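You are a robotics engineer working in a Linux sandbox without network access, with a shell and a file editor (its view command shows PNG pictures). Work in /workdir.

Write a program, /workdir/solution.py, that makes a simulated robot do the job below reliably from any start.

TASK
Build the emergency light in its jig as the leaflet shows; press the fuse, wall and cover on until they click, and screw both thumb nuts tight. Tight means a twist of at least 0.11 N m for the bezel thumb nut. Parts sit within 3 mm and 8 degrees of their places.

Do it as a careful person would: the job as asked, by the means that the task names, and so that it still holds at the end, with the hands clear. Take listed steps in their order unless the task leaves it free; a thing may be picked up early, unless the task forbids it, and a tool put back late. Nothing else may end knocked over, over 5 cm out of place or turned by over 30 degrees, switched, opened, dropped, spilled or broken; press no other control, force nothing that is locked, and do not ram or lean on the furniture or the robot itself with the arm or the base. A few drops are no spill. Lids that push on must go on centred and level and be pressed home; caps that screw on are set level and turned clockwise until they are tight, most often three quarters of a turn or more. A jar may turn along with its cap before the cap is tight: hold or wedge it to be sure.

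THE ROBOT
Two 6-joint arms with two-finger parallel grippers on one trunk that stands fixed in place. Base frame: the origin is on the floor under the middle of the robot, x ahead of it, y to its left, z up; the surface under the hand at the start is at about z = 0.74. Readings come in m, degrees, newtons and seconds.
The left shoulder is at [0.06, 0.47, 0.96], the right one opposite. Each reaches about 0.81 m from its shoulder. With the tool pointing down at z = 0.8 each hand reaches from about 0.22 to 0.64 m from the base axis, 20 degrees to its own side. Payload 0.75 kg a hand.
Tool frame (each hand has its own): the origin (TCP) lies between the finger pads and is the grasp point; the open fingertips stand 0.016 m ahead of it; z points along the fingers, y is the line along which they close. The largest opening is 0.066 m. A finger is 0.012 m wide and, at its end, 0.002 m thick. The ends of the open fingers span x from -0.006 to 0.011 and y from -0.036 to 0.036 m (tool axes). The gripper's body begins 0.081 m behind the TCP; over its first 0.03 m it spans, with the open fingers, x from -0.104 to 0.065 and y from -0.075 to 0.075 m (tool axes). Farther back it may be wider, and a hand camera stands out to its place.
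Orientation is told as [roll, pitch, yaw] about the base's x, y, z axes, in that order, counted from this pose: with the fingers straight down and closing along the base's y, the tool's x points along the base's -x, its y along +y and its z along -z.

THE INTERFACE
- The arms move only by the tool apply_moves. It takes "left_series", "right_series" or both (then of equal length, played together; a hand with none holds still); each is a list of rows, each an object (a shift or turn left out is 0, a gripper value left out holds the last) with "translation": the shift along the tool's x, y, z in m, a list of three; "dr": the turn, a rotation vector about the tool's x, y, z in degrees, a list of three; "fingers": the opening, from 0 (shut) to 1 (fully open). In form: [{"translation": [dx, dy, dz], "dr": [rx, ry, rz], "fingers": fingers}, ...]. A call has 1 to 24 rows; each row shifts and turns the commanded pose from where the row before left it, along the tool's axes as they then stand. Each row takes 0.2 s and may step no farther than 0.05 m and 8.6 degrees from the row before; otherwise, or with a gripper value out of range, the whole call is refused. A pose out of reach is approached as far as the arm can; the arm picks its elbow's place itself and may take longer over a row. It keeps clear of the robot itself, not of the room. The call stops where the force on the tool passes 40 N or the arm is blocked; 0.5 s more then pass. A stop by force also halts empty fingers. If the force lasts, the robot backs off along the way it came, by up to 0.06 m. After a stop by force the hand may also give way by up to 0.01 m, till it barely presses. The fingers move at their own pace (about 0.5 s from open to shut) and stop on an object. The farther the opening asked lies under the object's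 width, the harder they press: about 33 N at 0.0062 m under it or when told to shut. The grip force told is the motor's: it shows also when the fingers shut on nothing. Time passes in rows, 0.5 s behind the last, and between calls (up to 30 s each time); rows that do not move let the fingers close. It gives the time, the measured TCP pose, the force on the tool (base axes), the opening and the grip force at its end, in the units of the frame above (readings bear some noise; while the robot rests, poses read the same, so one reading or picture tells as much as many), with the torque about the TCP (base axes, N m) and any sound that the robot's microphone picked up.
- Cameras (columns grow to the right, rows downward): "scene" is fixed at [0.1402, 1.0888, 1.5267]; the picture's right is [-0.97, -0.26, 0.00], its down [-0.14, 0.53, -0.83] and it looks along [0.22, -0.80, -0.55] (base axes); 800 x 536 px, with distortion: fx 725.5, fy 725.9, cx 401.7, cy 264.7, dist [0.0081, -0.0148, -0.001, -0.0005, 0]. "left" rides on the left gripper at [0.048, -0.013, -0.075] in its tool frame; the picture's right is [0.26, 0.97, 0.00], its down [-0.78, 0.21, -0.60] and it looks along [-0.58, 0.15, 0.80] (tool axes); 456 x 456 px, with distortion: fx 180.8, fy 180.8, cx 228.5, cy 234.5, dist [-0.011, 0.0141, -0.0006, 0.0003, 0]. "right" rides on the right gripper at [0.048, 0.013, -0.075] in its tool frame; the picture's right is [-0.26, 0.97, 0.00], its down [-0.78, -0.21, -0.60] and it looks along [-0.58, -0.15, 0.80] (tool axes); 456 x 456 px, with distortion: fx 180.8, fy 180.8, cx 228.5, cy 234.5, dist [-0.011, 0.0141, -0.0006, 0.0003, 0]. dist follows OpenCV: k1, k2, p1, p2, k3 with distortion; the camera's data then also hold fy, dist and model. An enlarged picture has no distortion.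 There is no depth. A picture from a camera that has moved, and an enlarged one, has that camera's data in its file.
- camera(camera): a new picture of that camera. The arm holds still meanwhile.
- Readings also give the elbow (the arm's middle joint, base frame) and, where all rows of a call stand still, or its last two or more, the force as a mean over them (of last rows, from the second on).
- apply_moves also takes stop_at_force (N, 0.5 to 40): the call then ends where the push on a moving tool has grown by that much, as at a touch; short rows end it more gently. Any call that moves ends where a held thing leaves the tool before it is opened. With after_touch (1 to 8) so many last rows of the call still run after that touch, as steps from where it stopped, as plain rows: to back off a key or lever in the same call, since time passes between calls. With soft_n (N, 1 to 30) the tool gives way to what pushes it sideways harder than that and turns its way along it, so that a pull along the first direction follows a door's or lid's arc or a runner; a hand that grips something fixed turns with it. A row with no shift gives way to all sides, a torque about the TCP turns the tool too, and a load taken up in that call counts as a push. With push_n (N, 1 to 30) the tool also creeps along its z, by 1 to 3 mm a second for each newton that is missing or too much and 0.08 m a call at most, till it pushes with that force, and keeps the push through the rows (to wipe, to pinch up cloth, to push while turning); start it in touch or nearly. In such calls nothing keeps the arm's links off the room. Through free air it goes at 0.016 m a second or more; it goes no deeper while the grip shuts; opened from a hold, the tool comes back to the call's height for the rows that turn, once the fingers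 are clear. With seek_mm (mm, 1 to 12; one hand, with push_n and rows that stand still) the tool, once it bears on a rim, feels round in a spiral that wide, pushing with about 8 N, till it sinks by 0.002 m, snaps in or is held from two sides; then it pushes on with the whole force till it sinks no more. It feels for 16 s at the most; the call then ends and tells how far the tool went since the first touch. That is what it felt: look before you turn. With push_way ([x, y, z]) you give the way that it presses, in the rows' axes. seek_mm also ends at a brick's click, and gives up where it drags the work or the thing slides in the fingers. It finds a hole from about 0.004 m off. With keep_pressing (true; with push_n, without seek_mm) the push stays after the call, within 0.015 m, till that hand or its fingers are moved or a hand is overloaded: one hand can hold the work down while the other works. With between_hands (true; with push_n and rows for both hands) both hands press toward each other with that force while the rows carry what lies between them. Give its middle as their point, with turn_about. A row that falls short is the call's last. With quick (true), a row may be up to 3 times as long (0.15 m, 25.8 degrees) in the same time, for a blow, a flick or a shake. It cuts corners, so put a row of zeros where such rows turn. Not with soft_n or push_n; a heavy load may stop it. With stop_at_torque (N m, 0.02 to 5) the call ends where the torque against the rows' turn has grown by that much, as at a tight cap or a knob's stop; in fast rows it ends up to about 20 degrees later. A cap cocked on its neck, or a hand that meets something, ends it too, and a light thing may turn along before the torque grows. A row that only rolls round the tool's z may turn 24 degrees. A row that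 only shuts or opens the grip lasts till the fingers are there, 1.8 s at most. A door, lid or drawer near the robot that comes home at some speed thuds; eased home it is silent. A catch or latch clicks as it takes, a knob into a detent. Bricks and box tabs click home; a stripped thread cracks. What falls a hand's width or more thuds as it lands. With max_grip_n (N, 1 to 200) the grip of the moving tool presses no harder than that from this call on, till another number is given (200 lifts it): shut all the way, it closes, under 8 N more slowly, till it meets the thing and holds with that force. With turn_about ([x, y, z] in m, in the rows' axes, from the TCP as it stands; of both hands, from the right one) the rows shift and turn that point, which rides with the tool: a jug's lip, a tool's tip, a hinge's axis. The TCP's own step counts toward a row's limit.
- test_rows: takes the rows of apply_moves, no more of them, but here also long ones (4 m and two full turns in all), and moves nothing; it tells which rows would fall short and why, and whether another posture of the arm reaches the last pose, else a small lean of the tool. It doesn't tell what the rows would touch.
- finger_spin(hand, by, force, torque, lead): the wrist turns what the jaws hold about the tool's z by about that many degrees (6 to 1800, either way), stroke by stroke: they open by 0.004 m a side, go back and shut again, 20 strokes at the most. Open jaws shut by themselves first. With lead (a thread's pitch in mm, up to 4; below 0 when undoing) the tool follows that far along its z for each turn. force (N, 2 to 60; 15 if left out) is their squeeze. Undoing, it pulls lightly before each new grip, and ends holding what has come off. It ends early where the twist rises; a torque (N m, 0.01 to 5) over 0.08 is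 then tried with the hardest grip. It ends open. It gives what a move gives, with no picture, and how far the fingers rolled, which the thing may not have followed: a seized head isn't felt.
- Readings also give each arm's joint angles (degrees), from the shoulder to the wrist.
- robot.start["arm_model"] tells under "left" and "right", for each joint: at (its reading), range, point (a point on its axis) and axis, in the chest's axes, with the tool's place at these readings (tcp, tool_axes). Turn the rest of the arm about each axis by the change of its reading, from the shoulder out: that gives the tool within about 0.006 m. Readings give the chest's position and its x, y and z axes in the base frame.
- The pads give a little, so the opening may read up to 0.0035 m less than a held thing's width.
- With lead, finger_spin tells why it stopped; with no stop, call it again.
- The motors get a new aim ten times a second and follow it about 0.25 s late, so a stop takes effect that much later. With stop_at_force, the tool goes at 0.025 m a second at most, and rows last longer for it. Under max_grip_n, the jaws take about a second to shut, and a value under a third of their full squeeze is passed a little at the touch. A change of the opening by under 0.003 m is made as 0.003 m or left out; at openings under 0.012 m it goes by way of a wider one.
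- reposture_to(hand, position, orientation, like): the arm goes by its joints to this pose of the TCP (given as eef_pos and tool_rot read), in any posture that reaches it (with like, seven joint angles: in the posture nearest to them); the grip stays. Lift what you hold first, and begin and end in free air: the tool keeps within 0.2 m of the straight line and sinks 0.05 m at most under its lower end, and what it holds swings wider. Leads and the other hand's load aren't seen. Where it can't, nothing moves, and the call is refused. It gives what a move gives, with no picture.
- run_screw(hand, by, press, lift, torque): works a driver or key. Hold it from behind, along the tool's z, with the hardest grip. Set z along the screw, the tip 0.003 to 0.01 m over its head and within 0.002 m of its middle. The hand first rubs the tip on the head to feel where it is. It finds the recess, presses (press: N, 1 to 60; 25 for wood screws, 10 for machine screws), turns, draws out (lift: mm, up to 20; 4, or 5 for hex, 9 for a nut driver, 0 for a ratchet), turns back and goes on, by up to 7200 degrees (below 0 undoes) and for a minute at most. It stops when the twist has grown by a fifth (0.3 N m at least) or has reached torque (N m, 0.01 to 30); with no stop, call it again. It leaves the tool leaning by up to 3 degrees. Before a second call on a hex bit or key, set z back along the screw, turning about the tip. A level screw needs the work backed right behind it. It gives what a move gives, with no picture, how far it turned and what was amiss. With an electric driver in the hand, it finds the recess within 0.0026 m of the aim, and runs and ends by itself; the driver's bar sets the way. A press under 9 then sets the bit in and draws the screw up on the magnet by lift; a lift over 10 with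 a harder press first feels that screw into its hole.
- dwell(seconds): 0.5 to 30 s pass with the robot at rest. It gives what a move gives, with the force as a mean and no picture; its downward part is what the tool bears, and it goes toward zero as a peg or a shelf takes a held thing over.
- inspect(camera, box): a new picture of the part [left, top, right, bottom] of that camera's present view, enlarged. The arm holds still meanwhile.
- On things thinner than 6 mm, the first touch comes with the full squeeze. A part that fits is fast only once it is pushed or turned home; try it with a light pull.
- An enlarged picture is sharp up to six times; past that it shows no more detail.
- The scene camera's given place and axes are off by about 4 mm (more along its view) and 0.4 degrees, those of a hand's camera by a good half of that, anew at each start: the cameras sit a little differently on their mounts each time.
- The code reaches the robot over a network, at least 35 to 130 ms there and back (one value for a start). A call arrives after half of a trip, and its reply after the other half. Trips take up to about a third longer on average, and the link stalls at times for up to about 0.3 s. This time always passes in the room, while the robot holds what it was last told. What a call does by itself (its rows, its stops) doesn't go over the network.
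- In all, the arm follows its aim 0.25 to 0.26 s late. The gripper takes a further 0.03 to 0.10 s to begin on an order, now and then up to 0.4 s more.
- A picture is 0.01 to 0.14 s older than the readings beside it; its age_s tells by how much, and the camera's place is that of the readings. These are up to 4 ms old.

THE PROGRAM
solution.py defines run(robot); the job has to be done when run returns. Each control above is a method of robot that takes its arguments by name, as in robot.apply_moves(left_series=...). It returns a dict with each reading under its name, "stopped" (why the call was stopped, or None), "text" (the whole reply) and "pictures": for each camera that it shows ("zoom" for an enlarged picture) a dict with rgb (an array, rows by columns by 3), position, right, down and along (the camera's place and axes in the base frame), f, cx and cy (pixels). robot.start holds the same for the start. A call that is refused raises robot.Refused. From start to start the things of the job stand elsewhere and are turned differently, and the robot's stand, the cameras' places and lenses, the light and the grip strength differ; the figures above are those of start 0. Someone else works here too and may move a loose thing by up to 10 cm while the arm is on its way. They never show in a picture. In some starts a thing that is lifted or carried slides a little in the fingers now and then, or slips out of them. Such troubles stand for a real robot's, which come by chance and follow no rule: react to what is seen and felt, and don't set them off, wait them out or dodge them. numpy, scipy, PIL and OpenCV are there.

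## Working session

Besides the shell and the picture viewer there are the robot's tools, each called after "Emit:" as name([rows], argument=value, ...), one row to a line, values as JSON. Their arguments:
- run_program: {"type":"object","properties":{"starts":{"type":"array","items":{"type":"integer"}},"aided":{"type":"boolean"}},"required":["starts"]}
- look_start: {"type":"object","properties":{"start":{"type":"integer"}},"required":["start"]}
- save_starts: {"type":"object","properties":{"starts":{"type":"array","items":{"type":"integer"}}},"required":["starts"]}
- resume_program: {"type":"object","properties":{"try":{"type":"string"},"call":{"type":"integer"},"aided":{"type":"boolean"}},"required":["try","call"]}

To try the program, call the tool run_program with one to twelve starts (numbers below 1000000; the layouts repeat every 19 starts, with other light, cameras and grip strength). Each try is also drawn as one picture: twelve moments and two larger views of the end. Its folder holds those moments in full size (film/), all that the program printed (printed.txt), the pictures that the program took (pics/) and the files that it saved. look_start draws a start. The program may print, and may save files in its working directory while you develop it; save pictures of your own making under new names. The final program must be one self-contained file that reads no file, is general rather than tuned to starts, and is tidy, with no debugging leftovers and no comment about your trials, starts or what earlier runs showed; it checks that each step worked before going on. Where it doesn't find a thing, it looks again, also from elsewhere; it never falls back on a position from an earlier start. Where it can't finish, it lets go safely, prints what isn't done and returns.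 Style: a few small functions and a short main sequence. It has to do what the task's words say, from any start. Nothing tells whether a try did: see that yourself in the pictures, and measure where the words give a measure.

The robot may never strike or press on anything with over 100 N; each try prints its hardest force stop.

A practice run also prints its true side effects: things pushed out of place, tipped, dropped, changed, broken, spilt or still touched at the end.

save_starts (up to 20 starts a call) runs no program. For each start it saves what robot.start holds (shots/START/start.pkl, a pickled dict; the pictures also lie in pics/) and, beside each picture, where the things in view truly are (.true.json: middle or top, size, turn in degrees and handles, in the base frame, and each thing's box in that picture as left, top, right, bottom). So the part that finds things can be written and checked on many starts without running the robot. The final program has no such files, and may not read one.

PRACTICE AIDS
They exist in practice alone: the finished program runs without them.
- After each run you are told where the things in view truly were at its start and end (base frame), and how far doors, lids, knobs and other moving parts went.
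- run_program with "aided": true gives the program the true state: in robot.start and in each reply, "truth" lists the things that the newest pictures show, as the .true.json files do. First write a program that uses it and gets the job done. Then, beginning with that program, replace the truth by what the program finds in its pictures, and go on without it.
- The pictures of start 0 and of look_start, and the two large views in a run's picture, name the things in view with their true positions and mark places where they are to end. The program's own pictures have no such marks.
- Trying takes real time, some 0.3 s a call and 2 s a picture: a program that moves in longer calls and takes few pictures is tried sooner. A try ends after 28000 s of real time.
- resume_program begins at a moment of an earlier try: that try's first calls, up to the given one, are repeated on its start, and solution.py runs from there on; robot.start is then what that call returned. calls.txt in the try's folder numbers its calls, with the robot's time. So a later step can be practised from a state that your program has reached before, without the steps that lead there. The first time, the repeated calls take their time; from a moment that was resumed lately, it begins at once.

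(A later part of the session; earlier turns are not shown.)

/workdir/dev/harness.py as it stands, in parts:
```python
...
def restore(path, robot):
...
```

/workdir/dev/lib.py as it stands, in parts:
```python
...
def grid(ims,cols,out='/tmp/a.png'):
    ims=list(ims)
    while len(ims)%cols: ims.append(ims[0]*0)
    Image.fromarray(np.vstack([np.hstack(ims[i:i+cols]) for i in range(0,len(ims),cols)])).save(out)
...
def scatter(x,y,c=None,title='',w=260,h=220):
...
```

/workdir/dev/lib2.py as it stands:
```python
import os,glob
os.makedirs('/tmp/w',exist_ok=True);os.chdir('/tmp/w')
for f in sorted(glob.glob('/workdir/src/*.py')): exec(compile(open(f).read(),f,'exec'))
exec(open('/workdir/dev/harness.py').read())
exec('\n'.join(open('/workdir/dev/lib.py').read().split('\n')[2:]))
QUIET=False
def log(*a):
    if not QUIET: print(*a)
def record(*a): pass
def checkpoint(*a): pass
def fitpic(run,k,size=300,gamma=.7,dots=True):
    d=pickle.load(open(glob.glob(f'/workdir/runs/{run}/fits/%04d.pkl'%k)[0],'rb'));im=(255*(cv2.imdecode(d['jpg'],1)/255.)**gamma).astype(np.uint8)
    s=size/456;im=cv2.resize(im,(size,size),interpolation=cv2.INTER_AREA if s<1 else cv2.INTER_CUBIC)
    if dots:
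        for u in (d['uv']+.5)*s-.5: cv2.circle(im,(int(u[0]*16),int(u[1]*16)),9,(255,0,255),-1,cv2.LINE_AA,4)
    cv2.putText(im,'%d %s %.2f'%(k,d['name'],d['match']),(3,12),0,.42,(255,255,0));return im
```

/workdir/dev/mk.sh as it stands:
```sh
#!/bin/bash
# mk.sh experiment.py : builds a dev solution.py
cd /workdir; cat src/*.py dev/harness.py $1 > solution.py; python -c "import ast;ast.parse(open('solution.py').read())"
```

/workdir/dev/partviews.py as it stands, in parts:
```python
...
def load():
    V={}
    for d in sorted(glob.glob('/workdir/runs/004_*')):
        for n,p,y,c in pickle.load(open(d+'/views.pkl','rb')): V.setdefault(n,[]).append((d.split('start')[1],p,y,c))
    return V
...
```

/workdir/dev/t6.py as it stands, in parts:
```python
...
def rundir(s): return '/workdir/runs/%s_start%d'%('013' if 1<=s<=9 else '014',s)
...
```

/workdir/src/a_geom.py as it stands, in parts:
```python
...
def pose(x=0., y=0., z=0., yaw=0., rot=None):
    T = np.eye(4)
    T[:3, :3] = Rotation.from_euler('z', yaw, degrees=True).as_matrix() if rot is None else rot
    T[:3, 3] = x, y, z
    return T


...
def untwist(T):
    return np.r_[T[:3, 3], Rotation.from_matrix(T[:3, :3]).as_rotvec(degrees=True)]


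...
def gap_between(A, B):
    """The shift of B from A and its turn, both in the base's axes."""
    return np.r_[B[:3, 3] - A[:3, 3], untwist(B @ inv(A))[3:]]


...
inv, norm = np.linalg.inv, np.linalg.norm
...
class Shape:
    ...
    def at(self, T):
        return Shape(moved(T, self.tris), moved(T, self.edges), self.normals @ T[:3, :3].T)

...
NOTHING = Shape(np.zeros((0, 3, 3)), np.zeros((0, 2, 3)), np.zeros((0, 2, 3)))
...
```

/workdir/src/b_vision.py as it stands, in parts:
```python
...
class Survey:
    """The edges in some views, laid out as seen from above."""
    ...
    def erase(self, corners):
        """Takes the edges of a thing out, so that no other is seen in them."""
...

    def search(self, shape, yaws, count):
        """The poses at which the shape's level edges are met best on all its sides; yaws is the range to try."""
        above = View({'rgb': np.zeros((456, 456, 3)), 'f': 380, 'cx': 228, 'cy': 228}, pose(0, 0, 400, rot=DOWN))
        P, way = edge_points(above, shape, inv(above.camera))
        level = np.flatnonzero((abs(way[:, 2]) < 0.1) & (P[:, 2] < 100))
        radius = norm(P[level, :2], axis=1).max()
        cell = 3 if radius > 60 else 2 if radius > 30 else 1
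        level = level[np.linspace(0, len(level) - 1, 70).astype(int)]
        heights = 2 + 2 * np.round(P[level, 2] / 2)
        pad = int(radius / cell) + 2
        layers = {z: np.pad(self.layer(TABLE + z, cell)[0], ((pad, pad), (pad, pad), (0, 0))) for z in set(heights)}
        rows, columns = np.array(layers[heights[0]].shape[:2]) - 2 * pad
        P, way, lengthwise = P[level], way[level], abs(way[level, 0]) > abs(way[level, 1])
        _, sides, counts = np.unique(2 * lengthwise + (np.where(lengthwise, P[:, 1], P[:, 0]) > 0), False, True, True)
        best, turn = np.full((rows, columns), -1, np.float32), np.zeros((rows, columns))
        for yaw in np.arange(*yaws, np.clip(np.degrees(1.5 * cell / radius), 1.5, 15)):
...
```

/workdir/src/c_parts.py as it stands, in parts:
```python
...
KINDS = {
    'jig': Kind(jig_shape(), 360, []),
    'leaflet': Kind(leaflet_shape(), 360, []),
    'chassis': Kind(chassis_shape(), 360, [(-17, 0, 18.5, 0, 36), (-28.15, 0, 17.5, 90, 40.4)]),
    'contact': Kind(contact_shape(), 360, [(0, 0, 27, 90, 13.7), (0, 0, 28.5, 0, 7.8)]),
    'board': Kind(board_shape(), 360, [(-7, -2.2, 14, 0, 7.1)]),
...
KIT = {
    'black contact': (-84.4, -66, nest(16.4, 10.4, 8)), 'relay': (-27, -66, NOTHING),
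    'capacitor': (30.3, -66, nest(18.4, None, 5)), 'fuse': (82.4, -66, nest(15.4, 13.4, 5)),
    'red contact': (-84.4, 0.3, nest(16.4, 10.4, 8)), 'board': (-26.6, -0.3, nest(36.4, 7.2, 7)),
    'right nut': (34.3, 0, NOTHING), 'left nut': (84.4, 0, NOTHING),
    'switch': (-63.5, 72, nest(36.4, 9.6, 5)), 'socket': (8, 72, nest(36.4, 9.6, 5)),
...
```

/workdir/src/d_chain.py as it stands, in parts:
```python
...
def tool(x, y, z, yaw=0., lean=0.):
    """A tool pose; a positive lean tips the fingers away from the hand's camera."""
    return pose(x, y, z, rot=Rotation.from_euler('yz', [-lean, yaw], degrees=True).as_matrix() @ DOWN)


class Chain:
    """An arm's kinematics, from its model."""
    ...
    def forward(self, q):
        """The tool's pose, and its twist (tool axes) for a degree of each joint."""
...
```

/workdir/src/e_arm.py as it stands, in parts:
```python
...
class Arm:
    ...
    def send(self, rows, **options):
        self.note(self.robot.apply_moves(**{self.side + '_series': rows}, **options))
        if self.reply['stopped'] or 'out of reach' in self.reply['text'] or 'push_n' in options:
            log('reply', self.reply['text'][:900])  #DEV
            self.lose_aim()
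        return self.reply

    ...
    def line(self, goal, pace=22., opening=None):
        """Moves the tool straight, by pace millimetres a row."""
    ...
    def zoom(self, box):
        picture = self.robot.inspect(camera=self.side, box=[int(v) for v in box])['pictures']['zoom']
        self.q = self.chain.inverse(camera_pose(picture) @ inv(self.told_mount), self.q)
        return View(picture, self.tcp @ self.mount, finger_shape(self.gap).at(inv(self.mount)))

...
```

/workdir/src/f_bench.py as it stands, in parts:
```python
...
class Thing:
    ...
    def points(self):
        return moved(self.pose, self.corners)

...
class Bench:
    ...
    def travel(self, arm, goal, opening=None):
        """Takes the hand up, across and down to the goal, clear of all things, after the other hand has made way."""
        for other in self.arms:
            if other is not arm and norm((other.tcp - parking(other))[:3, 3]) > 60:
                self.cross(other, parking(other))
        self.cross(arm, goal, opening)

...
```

```bash
cd /workdir && python - <<'E'
s=open('src/b_vision.py').read()
s=s.replace("def search(self, shape, yaws, count):","def search(self, shape, yaws, count, fine=False):")
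s=s.replace("""        cell = 3 if radius > 60 else 2 if radius > 30 else 1
        level = level[np.linspace(0, len(level) - 1, 70).astype(int)]""","""        cell = 3 if radius > 60 and not fine else 2 if radius > 30 else 1
        level = level[np.linspace(0, len(level) - 1, 200 if fine else 70).astype(int)]""")
open('src/b_vision.py','w').write(s)
E
cat > dev/t7.py <<'E'
import sys
exec(open('/workdir/dev/t6.py').read().split("if __name__")[0])
QUIET=True
for s in map(int,sys.argv[1:]):
    b,shots,truth=restore(rundir(s)+'/ck_shots.pkl',None)
    b2,_,_=restore(rundir(s)+'/ck_stock.pkl',None)
    sv=Survey([v for v,_,_ in shots]);sv.erase(b.things['jig'].points())
    for n in ('chassis','wall','cover'): sv.erase(b2.things[n].points())
    things = {name: b.things[name] for name in KIT}
    pattern = sum((things[name].shape.at(pose(x, y)) for name, (x, y, _) in KIT.items()), NOTHING)
    tb=[t for (n,c),t in truth.items() if n=='charger board'][0]
    T0=pose(*np.array(tb['centre'][:2])*1000,744,tb['yaw'])@pose(26.6,.3)
    out=[]
    for pat in (pattern,pattern+KINDS['nests'].shape):
      t=time.time();r=sv.search(pat,(-115,-65),3,True)
      out.append([('%.3f'%sc,round(norm(T[:2,3]-T0[:2,3]))) for sc,T in r]+[round(time.time()-t,1)])
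    print(s,*out,flush=True)
E
export OMP_NUM_THREADS=1 OPENBLAS_NUM_THREADS=1; timeout 500 python dev/t7.py 5 9 13 0 1 2 3 6 7 & timeout 500 python dev/t7.py 11 8 4 10 12 14 15 16 17 18 > /tmp/o2; wait; cat /tmp/o2
```

```text
5 [('0.102', 75), ('0.086', 53), ('0.064', 581), 8.4] [('0.087', 9), ('0.054', 581), ('0.052', 265), 9.4]
9 [('0.128', 3), ('0.073', 82), ('0.062', 549), 8.9] [('0.119', 3), ('0.074', 552), ('0.063', 69), 8.6]
13 [('0.148', 6), ('0.083', 76), ('0.068', 587), 8.5] [('0.159', 6), ('0.070', 66), ('0.058', 64), 8.5]
0 [('0.176', 7), ('0.061', 647), ('0.058', 70), 8.6] [('0.150', 5), ('0.055', 72), ('0.050', 261), 8.5]
1 [('0.138', 11), ('0.093', 72), ('0.058', 471), 8.5] [('0.163', 9), ('0.072', 81), ('0.067', 274), 8.3]
2 [('0.158', 3), ('0.081', 572), ('0.060', 77), 9.1] [('0.144', 2), ('0.061', 648), ('0.054', 455), 9.0]
3 [('0.218', 7), ('0.093', 72), ('0.073', 77), 8.8] [('0.161', 6), ('0.087', 74), ('0.070', 61), 9.2]
6 [('0.125', 5), ('0.077', 76), ('0.062', 430), 9.0] [('0.149', 4), ('0.057', 71), ('0.057', 78), 8.9]
7 [('0.120', 8), ('0.056', 561), ('0.056', 464), 8.7] [('0.118', 8), ('0.072', 73), ('0.060', 59), 8.9]
11 [('0.143', 1), ('0.076', 80), ('0.068', 299), 8.4] [('0.078', 2), ('0.060', 308), ('0.058', 81), 9.2]
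8 [('0.208', 3), ('0.056', 357), ('0.056', 682), 8.7] [('0.197', 1), ('0.096', 71), ('0.061', 68), 8.5]
4 [('0.211', 4), ('0.081', 81), ('0.075', 308), 8.5] [('0.140', 4), ('0.075', 66), ('0.056', 276), 8.5]
10 [('0.144', 2), ('0.109', 78), ('0.077', 369), 8.4] [('0.131', 4), ('0.063', 497), ('0.063', 167), 8.4]
12 [('0.120', 1), ('0.066', 78), ('0.055', 593), 8.3] [('0.119', 2), ('0.063', 207), ('0.058', 582), 8.2]
14 [('0.201', 6), ('0.095', 75), ('0.072', 77), 8.5] [('0.156', 4), ('0.087', 73), ('0.064', 64), 8.8]
15 [('0.176', 7), ('0.081', 82), ('0.061', 250), 8.5] [('0.128', 8), ('0.061', 204), ('0.059', 106), 8.3]
16 [('0.260', 2), ('0.102', 80), ('0.080', 78), 8.8] [('0.203', 2), ('0.076', 65), ('0.071', 59), 9.0]
17 [('0.207', 1), ('0.100', 77), ('0.059', 168), 8.9] [('0.171', 1), ('0.070', 71), ('0.059', 70), 8.5]
18 [('0.209', 11), ('0.116', 79), ('0.065', 589), 7.5] [('0.151', 11), ('0.081', 88), ('0.066', 61), 6.8]
```

```bash
cd /workdir && cat dev/exp5.py; cat runs/012_start0/log.txt | cut -c1-200 | head -70; head -c 900 runs/012_start0/calls.txt | tail -c 500; python - <<'E'
import pickle
s=pickle.load(open('shots/0/start.pkl','rb'))
print({k:(v if k not in('pictures','text','arm_model','truth') else '...') for k,v in s.items()})
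print({k:v for k,v in s['pictures']['left'].items() if k!='rgb'})
print(s['arm_model']['right'])
E
```

```text
LIMIT=800
def dev_run(robot):
    bench,shots,_=restore('/workdir/runs/008_start0/ck_shots.pkl',robot)
    arm=bench.arms[1];D=[]
    bench.travel(arm,tool(470,0,900,90,20),20);arm.line(tool(470,0,880,90,20))
    def rec(tag): D.append((tag,arm.aim.copy(),arm.q.copy(),arm.tcp,arm.reply['right_ft_force'],arm.reply['right_moment'],arm.reply['clock'],arm.reply['right_joint angles']))
    def step(B,n=1,repo=False,**o):
        A=arm.chain.forward(arm.aim)[0];arm.aim=arm.chain.inverse(B,arm.aim);v=untwist(inv(A)@B)/n
        if repo:
            turn = Rotation.from_matrix(B[:3, :3] @ DOWN).as_euler('xyz', degrees=True)
            arm.note(robot.reposture_to(hand='right',position=(B[:3,3]/1000).tolist(),orientation=turn.tolist(),like=list(arm.reply['right_joint angles'])))
        else: arm.send([{'translation':(v[:3]/1000).tolist(),'dr':v[3:].tolist()}]*n,**o)
    cur=lambda:arm.chain.forward(arm.aim)[0]
    for k in range(16): step(arm.chain.forward(arm.aim+[.05,0,0,0,0,0])[0]);rec('j1')
    for k in range(16): step(raised(cur(),-1));rec('z')
    for k in range(16): step(raised(cur(),-1),repo=True);rec('zrepo')
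    for k in range(12): step(raised(cur(),-1),5);rec('z5')
    for k in range(12): step(arm.chain.forward(arm.aim+[.05,0,0,0,.1,0])[0],repo=True);rec('j15repo')
    for k in range(12): step(arm.chain.forward(arm.aim+[.05,0,0,0,.1,0])[0]);rec('j15')
    pickle.dump((D,vars(arm.chain)),open('d.pkl','wb'))
1 29.1 s apply_moves
22 29.2 s inspect
23 30.7 s apply_moves
24 33.2 s apply_moves
25 34.6 s apply_moves
26 34.6 s inspect
27 36.0 s apply_moves
28 39.2 s apply_moves
29 42.4 s apply_moves
30 42.4 s inspect
31 45.0 s apply_moves
32 45.0 s inspect
33 46.7 s apply_moves
34 46.8 s inspect
35 48.3 s apply_moves
36 48.4 s inspect
37 50.0 s apply_moves
38 50.0 s inspect
39 53.1 s apply_moves
40 54.2 s apply_moves
41 54.3 s inspect
42 55.7 s apply_moves
43 58.7 s apply_moves
44 60.1 s apply_moves
45 60{'stopped': None, 'text': '...', 'clock': 0.0, 'left_eef_pos': [0.3574, 0.2162, 0.9869], 'left_tool_rot': [0.6, 0.6, -0.1], 'left_ft_force': [-0.4, 0.3, 0.0], 'left_moment': [-0.04, -0.01, -0.02], 'left_finger_gap': 0.0659, 'left_grip_force': 0.2, 'left_joint angles': [40.5, 7.9, 0.0, 94.1, 0.0, 78.9, 40.3], 'left_elbow': [0.136, 0.4049, 1.2489], 'right_eef_pos': [0.3487, -0.0532, 0.9932], 'right_tool_rot': [-0.7, 0.6, 0.3], 'right_ft_force': [-1.0, 0.0, 0.5], 'right_moment': [0.02, 0.0, 0.01], 'right_finger_gap': 0.0659, 'right_grip_force': 0.1, 'right_joint angles': [55.3, 32.3, 0.0, 55.6, 0.1, 93.1, 54.9], 'right_elbow': [0.1801, -0.297, 1.1821], 'chest position': [0.0001, 0.0001, 0.9598], 'chest axes': [[1.0, 0.0, 0.0], [0.0, 1.0, 0.0], [0.0, 0.0, 1.0]], 'pictures': '...', 'arm_model': '...'}
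{'position': array([0.3099, 0.2036, 1.0622]), 'right': array([-0.2545,  0.967 ,  0.0132]), 'down': array([0.7829, 0.1979, 0.5899]), 'along': array([ 0.5678,  0.1605, -0.8074]), 'f': 180.8, 'cx': 228.5, 'cy': 234.5, 'fy': 180.8, 'dist': array([-0.011 ,  0.0141, -0.0006,  0.0003,  0.    ]), 'model': 'radial', 'age_s': 0.028}
{'at': [55.27, 32.27, 0.0, 55.6, 0.13, 93.07, 54.93], 'range': [[-175.0, 175.0], [-104.0, 70.0], [0.0, 0.0], [2.0, 178.0], [-175.0, 175.0], [-105.0, 126.0], [-175.0, 175.0]], 'point': [[0.06, -0.47, -0.0481], [0.06, -0.47, 0.0], [0.06, -0.47, 0.0], [0.1799, -0.297, 0.2219], [0.2938, -0.1327, 0.2293], [0.3507, -0.0506, 0.233], [0.3496, -0.0519, 0.1283]], 'axis': [[0.0, 0.0, 1.0], [-0.8218, 0.5697, 0.0], [0.0, 0.0, 0.0], [-0.8218, 0.5697, 0.0], [0.5693, 0.8213, 0.0371], [-0.8219, 0.5697, 0.0022], [-0.0112, -0.0123, -0.9999]], 'slides': [False, False, False, False, False, False, False], 'tcp': [0.3486, -0.053, 0.0333], 'tool_axes': [[-0.9999, -0.0052, 0.0105], [-0.0053, 0.9999, -0.0122], [-0.0104, -0.0123, -0.9999]]}
```

```bash
cd /workdir && cat > dev/exp6.py <<'E'
LIMIT=500
def dev_run(robot):
    bench,shots,_=restore('/workdir/runs/008_start0/ck_shots.pkl',robot)
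    arm=bench.arms[1];D=[];rng=np.random.default_rng(1)
    bench.travel(arm,tool(470,0,900,90,20),20);arm.line(tool(470,0,870,90,20))
    def go(aims,**o):
        aims=[arm.aim]+list(aims);poses=[arm.chain.forward(q)[0] for q in aims];arm.aim=aims[-1]
        steps = [untwist(inv(A) @ B) for A, B in zip(poses, poses[1:])]
        arm.send([{'translation': (v[:3] / 1000).tolist(), 'dr': v[3:].tolist()} for v in steps],**o)
    def rec(tag,z=True):
        q=arm.q.copy();r=arm.reply
        if z: arm.zoom([100,100,200,200])
        D.append((tag,arm.aim.copy(),q,arm.q.copy(),r['right_ft_force'],r['right_moment'],r['clock'],r['right_joint angles']))
    a0=arm.aim.copy();d=np.array([.7,1,1,1.5,1.5,1.5])
    for tag,prof in [('A',[-.5,-1,-1,-.6,-.25,-.07,0]),('B',[-.5,-1,-1,-.85,-.7,-.55,-.4,-.28,-.18,-.1,-.04,0]),('C',[-.5,-1,-1,-.5,0]),('D',[-1,-1,.8,.8,-.6,-.6,.45,.45,-.3,-.3,.2,.2,-.1,-.1,0]),('An',[.5,1,1,.6,.25,.07,0])]:
        for k in range(10):
            a=a0+rng.uniform(-.3,.3,6)
            go([a+t*d for t in prof]);rec(tag)
            if k<3: go([a]*2);rec(tag+'w')
    pickle.dump((D,vars(arm.chain)),open('d.pkl','wb'))
E
dev/mk.sh dev/exp6.py
```

```text
(no output)
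```

Emit:
resume_program(try="008_start0", call=92)

```text
start 0: the program ran to its end; ended at 252 s after 133 calls; force stops 0; side effects: none; picture: runs/015_start0/film.png
truly, at the start (base frame, m): light chassis middle [0.346, 0.35, 0.759], turned -90.0 degrees; heat sink middle [0.335, 0.009, 0.75], turned -120.0 degrees; lamp lens middle [0.412, 0.204, 0.75], turned -90.0 degrees; reflector cup middle [0.49, 0.236, 0.756], turned -90.0 degrees; led module middle [0.639, 0.294, 0.748], turned 173.0 degrees; reflector cup middle [0.575, -0.04, 0.752], turned 43.0 degrees; led module middle [0.549, 0.195, 0.752], turned 0.0 degrees; lens bezel middle [0.538, -0.22, 0.75], turned -84.0 degrees; red battery contact middle [0.376, -0.154, 0.763], turned -84.0 degrees; black battery contact middle [0.308, -0.161, 0.763], turned -84.0 degrees; changeover relay middle [0.321, -0.217, 0.762], turned -84.0 degrees; charger board middle [0.384, -0.21, 0.757], turned -84.0 degrees; capacitor middle [0.327, -0.274, 0.757], turned -84.0 degrees; switch panel middle [0.46, -0.165, 0.761], turned -84.0 degrees; housing wall middle [0.454, 0.35, 0.772], turned -90.0 degrees; lamp cover middle [0.562, 0.35, 0.785], turned -90.0 degrees
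truly, at the end (base frame, m): light chassis middle [0.346, 0.35, 0.759], turned -90.0 degrees; heat sink middle [0.335, 0.009, 0.75], turned -120.0 degrees; lamp lens middle [0.412, 0.204, 0.75], turned -90.0 degrees; reflector cup middle [0.49, 0.236, 0.756], turned -90.0 degrees; led module middle [0.639, 0.294, 0.748], turned 173.0 degrees; reflector cup middle [0.575, -0.04, 0.752], turned 43.0 degrees; led module middle [0.549, 0.195, 0.752], turned 0.0 degrees; lens bezel middle [0.538, -0.22, 0.75], turned -84.0 degrees; black battery contact middle [0.308, -0.161, 0.763], turned -84.0 degrees; changeover relay middle [0.321, -0.217, 0.762], turned -84.0 degrees; charger board middle [0.384, -0.21, 0.757], turned -84.0 degrees; capacitor middle [0.327, -0.274, 0.757], turned -84.0 degrees; housing wall middle [0.454, 0.35, 0.772], turned -90.0 degrees; lamp cover middle [0.562, 0.35, 0.785], turned -90.0 degrees; cartridge fuse middle [0.332, -0.326, 0.756], turned -84.0 degrees; bezel thumb nut middle [0.393, -0.271, 0.754], turned -84.0 degrees
END calls 225 clock 251.5 real 87 cpu 2
```

```bash
cd /workdir && cat > dev/an10.py <<'E'
exec(open('/workdir/dev/lib2.py').read())
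D,c=pickle.load(open('/workdir/runs/015_start0/d.pkl','rb'));ch=Chain.__new__(Chain);vars(ch).update(c)
X=[];Y=[]
for tag,aim,q,qc,F,M,t,ja in D:
    T,J=ch.forward(qc);R=T[:3,:3]
    tau=np.degrees(J[:3].T@(R.T@F)/1000)+J[3:].T@(R.T@M)
    A=ch.forward(aim)[0]
    print('%-3s'%tag,qc-aim,'read-cam',q-qc,'ja',np.array(ja)[ch.used]-qc,'tau',tau,gap_between(A,T)[:3])
    X.append(qc-aim);Y.append(tau)
X,Y=np.array(X),np.array(Y)
print(D[0][1])
for j in range(6): p=np.polyfit(X[:,j],Y[:,j],1);print(j+1,p,np.std(Y[:,j]-np.polyval(p,X[:,j])),np.std(Y[:,j]))
E
timeout 100 python dev/an10.py
```

```text
A   [-0.24  0.73  0.12 -0.24  0.39 -0.02] read-cam [ 0.11 -0.12  0.11 -0.14 -0.01  0.1 ] ja [ 0.07 -0.01 -0.09 -0.15  0.05  0.11] tau [ 0.81  0.94  2.83 -0.16  2.48 -0.08] [ 0.31 -4.31 -9.18]
Aw  [-0.24  0.75  0.11 -0.24  0.39 -0.03] read-cam [ 0.12 -0.1   0.07 -0.15  0.01  0.12] ja [ 0.07 -0.02 -0.08 -0.16  0.05  0.11] tau [-0.05  0.79  2.6  -0.34  2.27 -0.04] [ 0.29 -4.31 -9.28]
A   [-0.17  0.98 -0.39 -0.14  0.12  0.05] read-cam [ 0.07  0.05 -0.08 -0.07  0.01  0.1 ] ja [ 0.11  0.06 -0.22 -0.11  0.06  0.07] tau [-0.58 -1.31 -0.95 -0.01 -0.47  0.02] [ 1.36 -1.83 -8.52]
Aw  [-0.15  1.01 -0.4  -0.14  0.14  0.05] read-cam [ 0.09  0.07 -0.13 -0.14  0.07  0.07] ja [ 0.09  0.04 -0.12 -0.11  0.13  0.07] tau [-0.7  -0.86 -0.2  -0.13  0.09 -0.  ] [ 1.09 -1.75 -8.77]
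A   [-0.12  0.77 -0.19 -0.35  0.28  0.22] read-cam [ 0.1   0.1  -0.23 -0.06  0.15  0.07] ja [ 0.05  0.15 -0.17 -0.15  0.07  0.08] tau [-0.05 -0.72  0.3  -0.16  0.59 -0.06] [ 0.62 -2.61 -7.7 ]
Aw  [-0.11  0.78 -0.18 -0.34  0.29  0.22] read-cam [ 0.09  0.05 -0.12 -0.05  0.07  0.05] ja [ 0.05  0.14 -0.18 -0.16  0.15  0.08] tau [ 0.39 -0.59  0.48 -0.02  0.73 -0.04] [ 0.48 -2.63 -7.93]
A   [-0.19  1.17  0.09 -0.09  0.03 -0.25] read-cam [ 0.12  0.06 -0.16 -0.14  0.15  0.18] ja [ 0.1   0.06 -0.03 -0.1   0.01  0.1 ] tau [-0.36  0.54  0.49 -0.31  0.11 -0.05] [  0.02  -3.22 -13.34]
A   [-0.13  1.06 -0.35 -0.27  0.39 -0.21] read-cam [ 0.08  0.03 -0.14 -0.09  0.15  0.07] ja [ 0.08  0.1  -0.16 -0.13  0.14  0.16] tau [ 0.29 -0.4   0.51 -0.09  0.81 -0.08] [ 0.33 -2.64 -9.92]
A   [-0.18  1.51 -0.79 -0.26  0.44 -0.03] read-cam [ 0.13 -0.09  0.14 -0.16 -0.08  0.1 ] ja [ 0.1   0.01  0.04 -0.13 -0.08  0.12] tau [-0.56 -0.77 -0.68 -0.18 -0.47 -0.01] [  1.35  -2.39 -12.22]
A   [-0.11  1.21  0.06 -0.31  0.25  0.22] read-cam [ 0.09 -0.08  0.13 -0.08 -0.02  0.1 ] ja [ 0.12 -0.04 -0.02 -0.16 -0.    0.11] tau [ 0.73  1.4   2.88 -0.07  2.3  -0.02] [ -0.71  -3.6  -13.94]
A   [-0.08  1.34 -0.04 -0.22  0.12  0.  ] read-cam [ 0.12  0.01 -0.1  -0.18  0.05  0.2 ] ja [ 0.05 -0.   -0.05 -0.11 -0.    0.09] tau [-0.16 -0.88 -1.12 -0.07 -0.87 -0.06] [ -0.67  -2.79 -14.53]
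A   [-0.23  1.03  0.12 -0.03 -0.   -0.25] read-cam [ 0.1   0.01 -0.1  -0.11  0.12  0.11] ja [ 0.07 -0.03 -0.01 -0.07  0.01  0.11] tau [-0.38  0.16  0.58 -0.15  0.41 -0.02] [  0.4   -3.26 -11.87]
A   [-0.17  1.38 -0.15 -0.32  0.17  0.09] read-cam [ 0.09  0.1  -0.26 -0.14  0.2   0.13] ja [ 0.09  0.06 -0.15 -0.12  0.13  0.17] tau [-0.62 -0.99 -1.56 -0.16 -1.28 -0.03] [  0.4   -3.5  -14.45]
B   [-0.19  1.44  0.23  0.02  0.04 -0.03] read-cam [ 0.1   0.02 -0.09 -0.12  0.12  0.12] ja [ 0.06  0.05 -0.1  -0.08  0.09  0.1 ] tau [-0.1   0.46 -0.62 -0.15 -0.89 -0.04] [ -0.91  -3.66 -16.96]
Bw  [-0.19  1.43  0.23  0.03  0.04 -0.03] read-cam [ 0.1   0.03 -0.09 -0.13  0.11  0.13] ja [ 0.06  0.06 -0.1  -0.09  0.08  0.11] tau [-0.26  0.16 -0.07 -0.21 -0.17 -0.03] [ -0.91  -3.65 -16.85]
B   [-0.09  1.03 -0.3  -0.27  0.57  0.29] read-cam [ 0.09  0.03 -0.14 -0.16  0.16  0.19] ja [ 0.1   0.08 -0.17 -0.13  0.07  0.16] tau [-0.09  0.82  2.53 -0.26  2.25  0.01] [ -0.52  -2.9  -10.  ]
Bw  [-0.1   1.05 -0.35 -0.27  0.59  0.29] read-cam [ 0.1   0.03 -0.14 -0.16  0.16  0.21] ja [ 0.1   0.06 -0.12 -0.13  0.04  0.17] tau [ 1.06  1.    2.69  0.08  2.41 -0.09] [ -0.43  -2.9  -10.  ]
B   [-0.14  1.17 -0.36  0.07  0.36 -0.14] read-cam [ 0.07 -0.03  0.06 -0.08 -0.03  0.08] ja [ 0.14  0.07 -0.08 -0.11  0.06  0.13] tau [ 0.02 -1.34 -1.32  0.04 -0.69 -0.02] [ -0.29  -1.98 -10.73]
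Bw  [-0.14  1.19 -0.37  0.08  0.36 -0.14] read-cam [ 0.07 -0.08  0.14 -0.08 -0.09  0.07] ja [ 0.14  0.04 -0.07 -0.12  0.06  0.13] tau [ 0.08 -0.97 -0.92 -0.02 -0.49 -0.04] [ -0.31  -1.99 -10.95]
B   [-0.14  0.96  0.34 -0.04  0.04 -0.38] read-cam [ 0.09  0.   -0.11 -0.18  0.04  0.12] ja [ 0.08 -0.   -0.02 -0.14 -0.08  0.09] tau [ 0.56  0.12  1.19 -0.09  1.16 -0.07] [ -0.97  -3.31 -12.52]
B   [-0.12  1.4   0.35  0.   -0.   -0.14] read-cam [ 0.1  -0.08  0.1  -0.21 -0.07  0.11] ja [ 0.05  0.06 -0.03 -0.23  0.    0.09] tau [-0.21 -0.45 -1.79 -0.03 -1.72 -0.01] [ -1.69  -3.44 -17.25]
B   [-0.18  1.28  0.2  -0.37 -0.05 -0.2 ] read-cam [ 0.12 -0.11  0.19 -0.15 -0.1   0.14] ja [ 0.1   0.   -0.02 -0.16  0.02  0.09] tau [ 0.05 -0.59 -2.09  0.02 -2.01 -0.09] [  0.36  -4.04 -15.38]
B   [-0.17  1.    0.39 -0.19 -0.07 -0.35] read-cam [ 0.08 -0.15  0.1  -0.1   0.02  0.04] ja [ 0.04  0.01 -0.1  -0.07  0.11  0.14] tau [-0.84 -2.04 -2.58 -0.14 -1.61 -0.06] [ -0.27  -3.74 -13.29]
B   [-0.22  0.96 -0.21 -0.09  0.54 -0.09] read-cam [ 0.09  0.09 -0.2  -0.11  0.11  0.1 ] ja [ 0.13  0.05 -0.06 -0.14  0.06  0.11] tau [-0.12 -0.82  0.34 -0.19  0.79 -0.1 ] [ 0.03 -3.49 -9.64]
B   [-0.28  1.25  0.17 -0.19  0.08 -0.15] read-cam [ 0.1  -0.06  0.07 -0.17  0.01  0.18] ja [ 0.12 -0.01  0.09 -0.08 -0.    0.14] tau [-0.01 -1.28 -1.98  0.07 -1.53 -0.04] [  0.61  -4.53 -14.9 ]
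B   [-0.32  1.2   0.74  0.08 -0.19 -0.27] read-cam [ 0.11  0.04 -0.09 -0.11  0.11  0.18] ja [ 0.13  0.02 -0.05 -0.16  0.01  0.14] tau [-0.44 -0.35 -1.32 -0.1  -1.31 -0.05] [ -0.53  -5.09 -17.22]
C   [-0.17  0.8   0.86 -0.21 -0.06 -0.22] read-cam [ 0.1  -0.15  0.29 -0.09 -0.21  0.05] ja [ 0.15 -0.02  0.02 -0.13  0.01  0.14] tau [ 0.09 -1.53 -2.69  0.15 -1.97 -0.06] [ -1.44  -4.93 -13.98]
Cw  [-0.16  0.79  0.9  -0.2  -0.07 -0.22] read-cam [ 0.09 -0.1   0.19 -0.04 -0.1   0.02] ja [ 0.14 -0.01 -0.02 -0.15  0.03  0.14] tau [-0.09 -1.29 -2.08  0.05 -1.44 -0.06] [ -1.56  -4.93 -14.08]
C   [-0.08  1.23  0.01 -0.36  0.42  0.04] read-cam [ 0.11 -0.1   0.15 -0.17 -0.08  0.12] ja [ 0.05 -0.06  0.13 -0.15 -0.09  0.05] tau [ 0.72  1.82  3.41 -0.23  2.63 -0.05] [ -1.12  -3.77 -14.05]
Cw  [-0.09  1.24 -0.11 -0.3   0.55  0.04] read-cam [ 0.07 -0.21  0.38 -0.07 -0.21  0.03] ja [ 0.06 -0.07  0.16 -0.12 -0.02  0.06] tau [ 1.09  1.7   3.8  -0.13  3.13 -0.04] [ -1.2   -3.63 -13.52]
C   [-0.09  0.78  0.11 -0.14  0.34 -0.03] read-cam [ 0.05  0.01 -0.06 -0.13 -0.    0.09] ja [ 0.04  0.04 -0.07 -0.14  0.02  0.12] tau [ 0.48  1.03  2.97 -0.25  2.57 -0.06] [-1.09 -2.97 -9.53]
Cw  [-0.09  0.84  0.02 -0.11  0.42 -0.02] read-cam [ 0.06 -0.04  0.01 -0.1   0.01  0.07] ja [ 0.04 -0.02 -0.08 -0.07  0.05  0.12] tau [ 0.63  0.89  3.18 -0.23  2.87 -0.05] [-1.15 -2.87 -9.64]
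C   [-0.3   1.06  0.29 -0.08 -0.04 -0.31] read-cam [ 0.1  -0.13  0.14 -0.16 -0.02  0.02] ja [ 0.12 -0.07 -0.02 -0.14  0.03  0.08] tau [-0.81 -1.97 -2.69 -0.06 -1.96 -0.02] [  0.7   -4.27 -13.35]
C   [-0.1   0.78 -0.22 -0.2  -0.03 -0.18] read-cam [ 0.11 -0.12  0.15 -0.12 -0.09  0.15] ja [ 0.13  0.04 -0.14 -0.18  0.04  0.13] tau [ 0.29 -1.73 -1.46  0.11 -0.78 -0.05] [ 1.02 -1.39 -7.36]
C   [-0.28  1.01  0.32  0.14 -0.08 -0.55] read-cam [ 0.11  0.07 -0.24 -0.1   0.14  0.12] ja [ 0.14  0.04 -0.18 -0.18  0.03  0.15] tau [ 0.03 -1.61 -2.24  0.13 -1.67 -0.01] [  0.22  -3.54 -12.68]
C   [-0.07  1.03  0.97 -0.1  -0.51 -0.15] read-cam [ 0.08  0.03 -0.1  -0.17  0.02  0.1 ] ja [ 0.09  0.02 -0.09 -0.23 -0.    0.11] tau [-0.18 -1.04 -2.1  -0.01 -1.84 -0.05] [ -1.84  -3.49 -16.74]
C   [-0.08  0.8   0.35 -0.01 -0.11 -0.18] read-cam [ 0.11 -0.02  0.05 -0.23 -0.08  0.15] ja [ 0.14  0.08 -0.14 -0.2   0.    0.16] tau [ 0.44 -0.86 -0.44  0.01 -0.12 -0.1 ] [ -0.96  -2.22 -10.67]
C   [-0.14  0.83 -0.01 -0.25  0.3   0.01] read-cam [ 0.07 -0.05 -0.09 -0.05 -0.03  0.03] ja [ 0.05 -0.03 -0.13 -0.09 -0.05  0.11] tau [ 0.64  0.83  2.79 -0.17  2.49 -0.06] [-0.09 -3.17 -9.36]
C   [ 0.    1.14  0.33 -0.28  0.11  0.16] read-cam [ 0.09  0.   -0.09 -0.15  0.08  0.11] ja [ 0.1   0.05 -0.13 -0.15  0.14  0.11] tau [-0.25 -0.02 -0.87 -0.15 -0.94 -0.08] [ -1.96  -3.1  -14.72]
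D   [-0.16  1.16  0.43  0.14  0.21 -0.1 ] read-cam [ 0.09  0.14 -0.35 -0.13  0.28  0.16] ja [ 0.14  0.06 -0.14 -0.11  0.1   0.16] tau [-0.05 -0.48 -1.09  0.06 -0.85  0.02] [ -2.12  -3.76 -15.26]
Dw  [-0.15  1.16  0.43  0.14  0.21 -0.1 ] read-cam [ 0.09  0.14 -0.35 -0.13  0.29  0.16] ja [ 0.04  0.06 -0.14 -0.11  0.11  0.16] tau [-0.2  -0.91 -1.31 -0.01 -0.87 -0.01] [ -2.12  -3.76 -15.26]
D   [-0.03  1.31  0.6   0.13 -0.12  0.11] read-cam [ 0.12  0.01 -0.09 -0.1   0.08  0.11] ja [ 0.07  0.02  0.   -0.12  0.06  0.15] tau [-0.87 -1.56 -3.47  0.19 -2.8   0.07] [ -2.95  -2.92 -17.57]
Dw  [-0.03  1.3   0.65  0.13 -0.14  0.11] read-cam [ 0.11 -0.02 -0.03 -0.09  0.05  0.09] ja [ 0.16  0.04 -0.04 -0.12  0.09  0.15] tau [-0.76 -1.52 -3.23  0.21 -2.57  0.06] [ -3.06  -2.92 -17.68]
D   [-0.03  1.44  0.14  0.12  0.22  0.2 ] read-cam [ 0.1   0.03 -0.12 -0.13  0.14  0.1 ] ja [ 0.04 -0.01  0.06 -0.12 -0.02  0.06] tau [-0.04  0.33 -0.08 -0.06 -0.35 -0.01] [ -2.72  -2.49 -16.56]
Dw  [-0.03  1.43  0.14  0.13  0.22  0.2 ] read-cam [ 0.1   0.03 -0.13 -0.13  0.15  0.11] ja [ 0.04  0.   -0.04 -0.12  0.08  0.06] tau [-0.54  0.51 -0.22 -0.16 -0.52  0.02] [ -2.72  -2.48 -16.45]
D   [-0.2   1.26  1.07 -0.02 -0.07 -0.  ] read-cam [ 0.1  -0.07  0.09 -0.12 -0.02  0.08] ja [ 0.06 -0.   -0.09 -0.14  0.02  0.08] tau [ 0.02  1.75  1.69 -0.11  0.82  0.01] [ -2.7   -5.79 -20.02]
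D   [-0.19  1.05  1.06  0.33 -0.24 -0.13] read-cam [ 0.09 -0.01 -0.08 -0.07  0.07  0.15] ja [ 0.11  0.1  -0.2  -0.13  0.1   0.13] tau [-0.92 -1.83 -3.7   0.16 -2.89  0.01] [ -2.77  -4.3  -17.21]
D   [-0.21  1.4   0.29  0.13  0.06 -0.3 ] read-cam [ 0.11 -0.02 -0.1  -0.1   0.07  0.08] ja [ 0.1   0.01 -0.1  -0.12  0.05  0.17] tau [-0.59 -2.16 -3.3   0.04 -2.3  -0.02] [ -1.33  -3.82 -16.86]
D   [-0.27  1.3   0.75  0.07  0.13 -0.24] read-cam [ 0.13  0.01 -0.11 -0.14  0.14  0.22] ja [ 0.08 -0.02 -0.04 -0.14 -0.    0.21] tau [0.23 0.59 0.49 0.11 0.3  0.03] [ -1.99  -5.61 -18.59]
D   [-0.12  1.22  0.26 -0.    0.01  0.06] read-cam [ 0.11 -0.04  0.07 -0.23 -0.03  0.18] ja [ 0.06 -0.04  0.07 -0.15 -0.05  0.1 ] tau [-0.53 -0.6  -0.88 -0.22 -0.67 -0.08] [ -1.17  -3.04 -14.86]
D   [-0.13  1.44  0.3  -0.06  0.27 -0.08] read-cam [ 0.08 -0.01 -0.04 -0.08  0.03  0.13] ja [ 0.13  0.05 -0.1  -0.09  0.09  0.15] tau [-0.84 -1.35 -2.93  0.1  -2.36  0.03] [ -2.07  -4.1  -17.68]
D   [-0.15  1.11  0.13  0.18  0.46 -0.27] read-cam [ 0.12 -0.15  0.25 -0.14 -0.08  0.08] ja [ 0.11  0.01 -0.02 -0.12  0.    0.1 ] tau [ 0.55  1.08  2.72 -0.21  2.31 -0.05] [ -2.08  -3.33 -12.95]
An  [-0.06  1.51 -0.02  0.15  0.39  0.03] read-cam [ 0.12 -0.05  0.05 -0.11 -0.04  0.15] ja [ 0.12  0.06 -0.12 -0.13  0.08  0.15] tau [0.17 0.35 0.43 0.11 0.3  0.04] [ -2.54  -2.59 -16.46]
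Anw [-0.06  1.54 -0.1   0.13  0.42  0.04] read-cam [ 0.1  -0.06  0.06 -0.1  -0.02  0.14] ja [ 0.12  0.03 -0.04 -0.11  0.05  0.14] tau [ 0.03  0.71  1.29 -0.04  0.97  0.06] [ -2.43  -2.49 -16.35]
An  [-0.06  1.7   0.73  0.04  0.37  0.19] read-cam [ 0.1  -0.01 -0.06 -0.04  0.07  0.06] ja [ 0.12  0.03 -0.16 -0.15  0.09  0.13] tau [0.36 1.7  1.75 0.02 1.12 0.08] [ -4.68  -5.23 -22.97]
Anw [-0.07  1.71  0.66  0.03  0.37  0.19] read-cam [ 0.13 -0.07  0.05 -0.12 -0.01  0.11] ja [ 0.13  0.03 -0.09 -0.15  0.09  0.13] tau [0.8  2.07 1.7  0.17 0.88 0.06] [ -4.43  -5.09 -22.61]
An  [-0.15  1.31  0.68  0.39  0.11 -0.08] read-cam [ 0.09  0.1  -0.28 -0.12  0.34  0.18] ja [ 0.12  0.07 -0.26 -0.15  0.2   0.17] tau [-0.57 -0.18 -1.03  0.03 -0.94  0.04] [ -3.39  -3.85 -18.06]
Anw [-0.15  1.3   0.7   0.39  0.   -0.1 ] read-cam [ 0.09  0.04 -0.13 -0.07  0.11  0.04] ja [ 0.13  0.08 -0.18 -0.14  0.11  0.09] tau [-0.64 -1.2  -2.59  0.17 -2.08  0.07] [ -3.09  -3.69 -17.96]
An  [0.08 1.52 0.76 0.11 0.43 0.14] read-cam [ 0.09 -0.03  0.11 -0.09 -0.11  0.04] ja [ 0.12  0.02 -0.02 -0.07  0.    0.09] tau [ 0.41  2.16  2.63 -0.04  1.83  0.07] [ -6.01  -4.03 -21.18]
An  [ 0.1   1.75  0.42 -0.06  0.6   0.2 ] read-cam [ 0.11 -0.01 -0.04 -0.12  0.    0.11] ja [ 0.14  0.01 -0.06 -0.14  0.07  0.14] tau [-0.35  1.72  0.56 -0.07 -0.21  0.04] [ -5.48  -3.94 -21.94]
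An  [0.   1.48 0.09 0.1  0.77 0.22] read-cam [ 0.1   0.03 -0.13 -0.15  0.15  0.15] ja [ 0.05  0.08 -0.18 -0.16  0.1   0.07] tau [0.35 0.56 1.27 0.14 1.2  0.04] [ -4.29  -3.39 -17.07]
An  [0.08 1.51 0.18 0.07 0.34 0.18] read-cam [ 0.1  -0.1   0.14 -0.12  0.09  0.16] ja [ 0.1   0.   -0.04 -0.17  0.11  0.11] tau [-0.23 -0.88 -1.44  0.2  -1.01  0.05] [ -4.    -2.34 -17.73]
An  [-0.04  1.46  0.25  0.17  0.74  0.14] read-cam [ 0.06  0.02 -0.04 -0.03  0.05  0.06] ja [ 0.09  0.06 -0.15 -0.08  0.11  0.15] tau [0.61 1.23 2.16 0.11 1.72 0.04] [ -4.41  -3.91 -17.67]
An  [-0.06  1.49  0.61  0.    0.35  0.29] read-cam [ 0.15 -0.02 -0.04 -0.13  0.05  0.19] ja [ 0.09 -0.01  0.01 -0.04  0.03  0.07] tau [ 0.33  2.8   3.2  -0.11  2.04  0.05] [ -3.96  -4.7  -20.05]
An  [-0.07  1.58  0.22  0.36  0.51  0.03] read-cam [ 0.08 -0.15  0.22 -0.12 -0.08  0.06] ja [ 0.12 -0.05 -0.01 -0.14 -0.02  0.11] tau [0.83 2.11 2.94 0.02 2.04 0.05] [ -4.08  -3.31 -18.46]
[ 44.67  53.48  42.87  15.3   69.66 -47.89]
1 [1.16 0.13] 0.49950780880587997 0.5094556369783394
2 [ 1.56 -1.94] 1.1563410238998963 1.226937965363671
3 [-1.35  0.29] 1.9730473222439233 2.0433756245623163
4 [ 0.32 -0.03] 0.12176030616600303 0.13636012761875957
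5 [ 4.6  -0.92] 1.1429101156903432 1.6260920970910724
6 [ 0.1  -0.01] 0.04554100294018476 0.04904361099983172
```

```bash
cd /workdir && cat > dev/an11.py <<'E'
exec(open('/workdir/dev/lib2.py').read())
D,c=pickle.load(open('/workdir/runs/015_start0/d.pkl','rb'));ch=Chain.__new__(Chain);vars(ch).update(c)
D=[d for d in D if d[0] in('A','B','C','D','An')]
aim=np.array([d[1] for d in D]);q=np.array([d[3] for d in D]);c=[('A','B','C','D','An').index(d[0]) for d in D]
ims=[scatter(aim[:,j],q[:,j],c,'j%d q vs aim'%(j+1)) for j in range(6)]+[scatter(np.arange(len(D)),(q-aim)[:,j],c,'j%d lag vs n'%(j+1)) for j in range(6)]
grid(ims,6)
np.set_printoptions(precision=2)
m=np.array(c)<3
print(np.corrcoef((q-aim)[m].T))
off=(aim-aim.mean(0))[m];L=(q-aim)[m]
for j in range(6):
    A=np.c_[off,np.ones(m.sum())];x=np.linalg.lstsq(A,L[:,j],rcond=None)[0];print(j+1,x,np.std(L[:,j]-A@x).round(2),np.std(L[:,j]).round(2))
E
timeout 100 python dev/an11.py
```

```text
[[ 1.   -0.08 -0.1  -0.41  0.13  0.53]
 [-0.08  1.   -0.16  0.   -0.01  0.09]
 [-0.1  -0.16  1.    0.33 -0.76 -0.42]
 [-0.41  0.    0.33  1.   -0.41 -0.62]
 [ 0.13 -0.01 -0.76 -0.41  1.    0.55]
 [ 0.53  0.09 -0.42 -0.62  0.55  1.  ]]
1 [-0.13  0.11  0.03 -0.06  0.14  0.09 -0.17] 0.07 0.07
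2 [-0.13 -1.08  0.18 -0.07  0.06  0.03  1.07] 0.09 0.21
3 [-0.12 -0.02 -0.65  0.    0.02 -0.22  0.14] 0.36 0.37
4 [ 0.37 -0.09  0.04  0.16  0.12  0.07 -0.16] 0.12 0.14
5 [ 0.03  0.27  0.52 -0.03 -0.1  -0.04  0.11] 0.22 0.24
6 [-0.45  0.02  0.14 -0.12  0.14 -0.01 -0.1 ] 0.17 0.19
```

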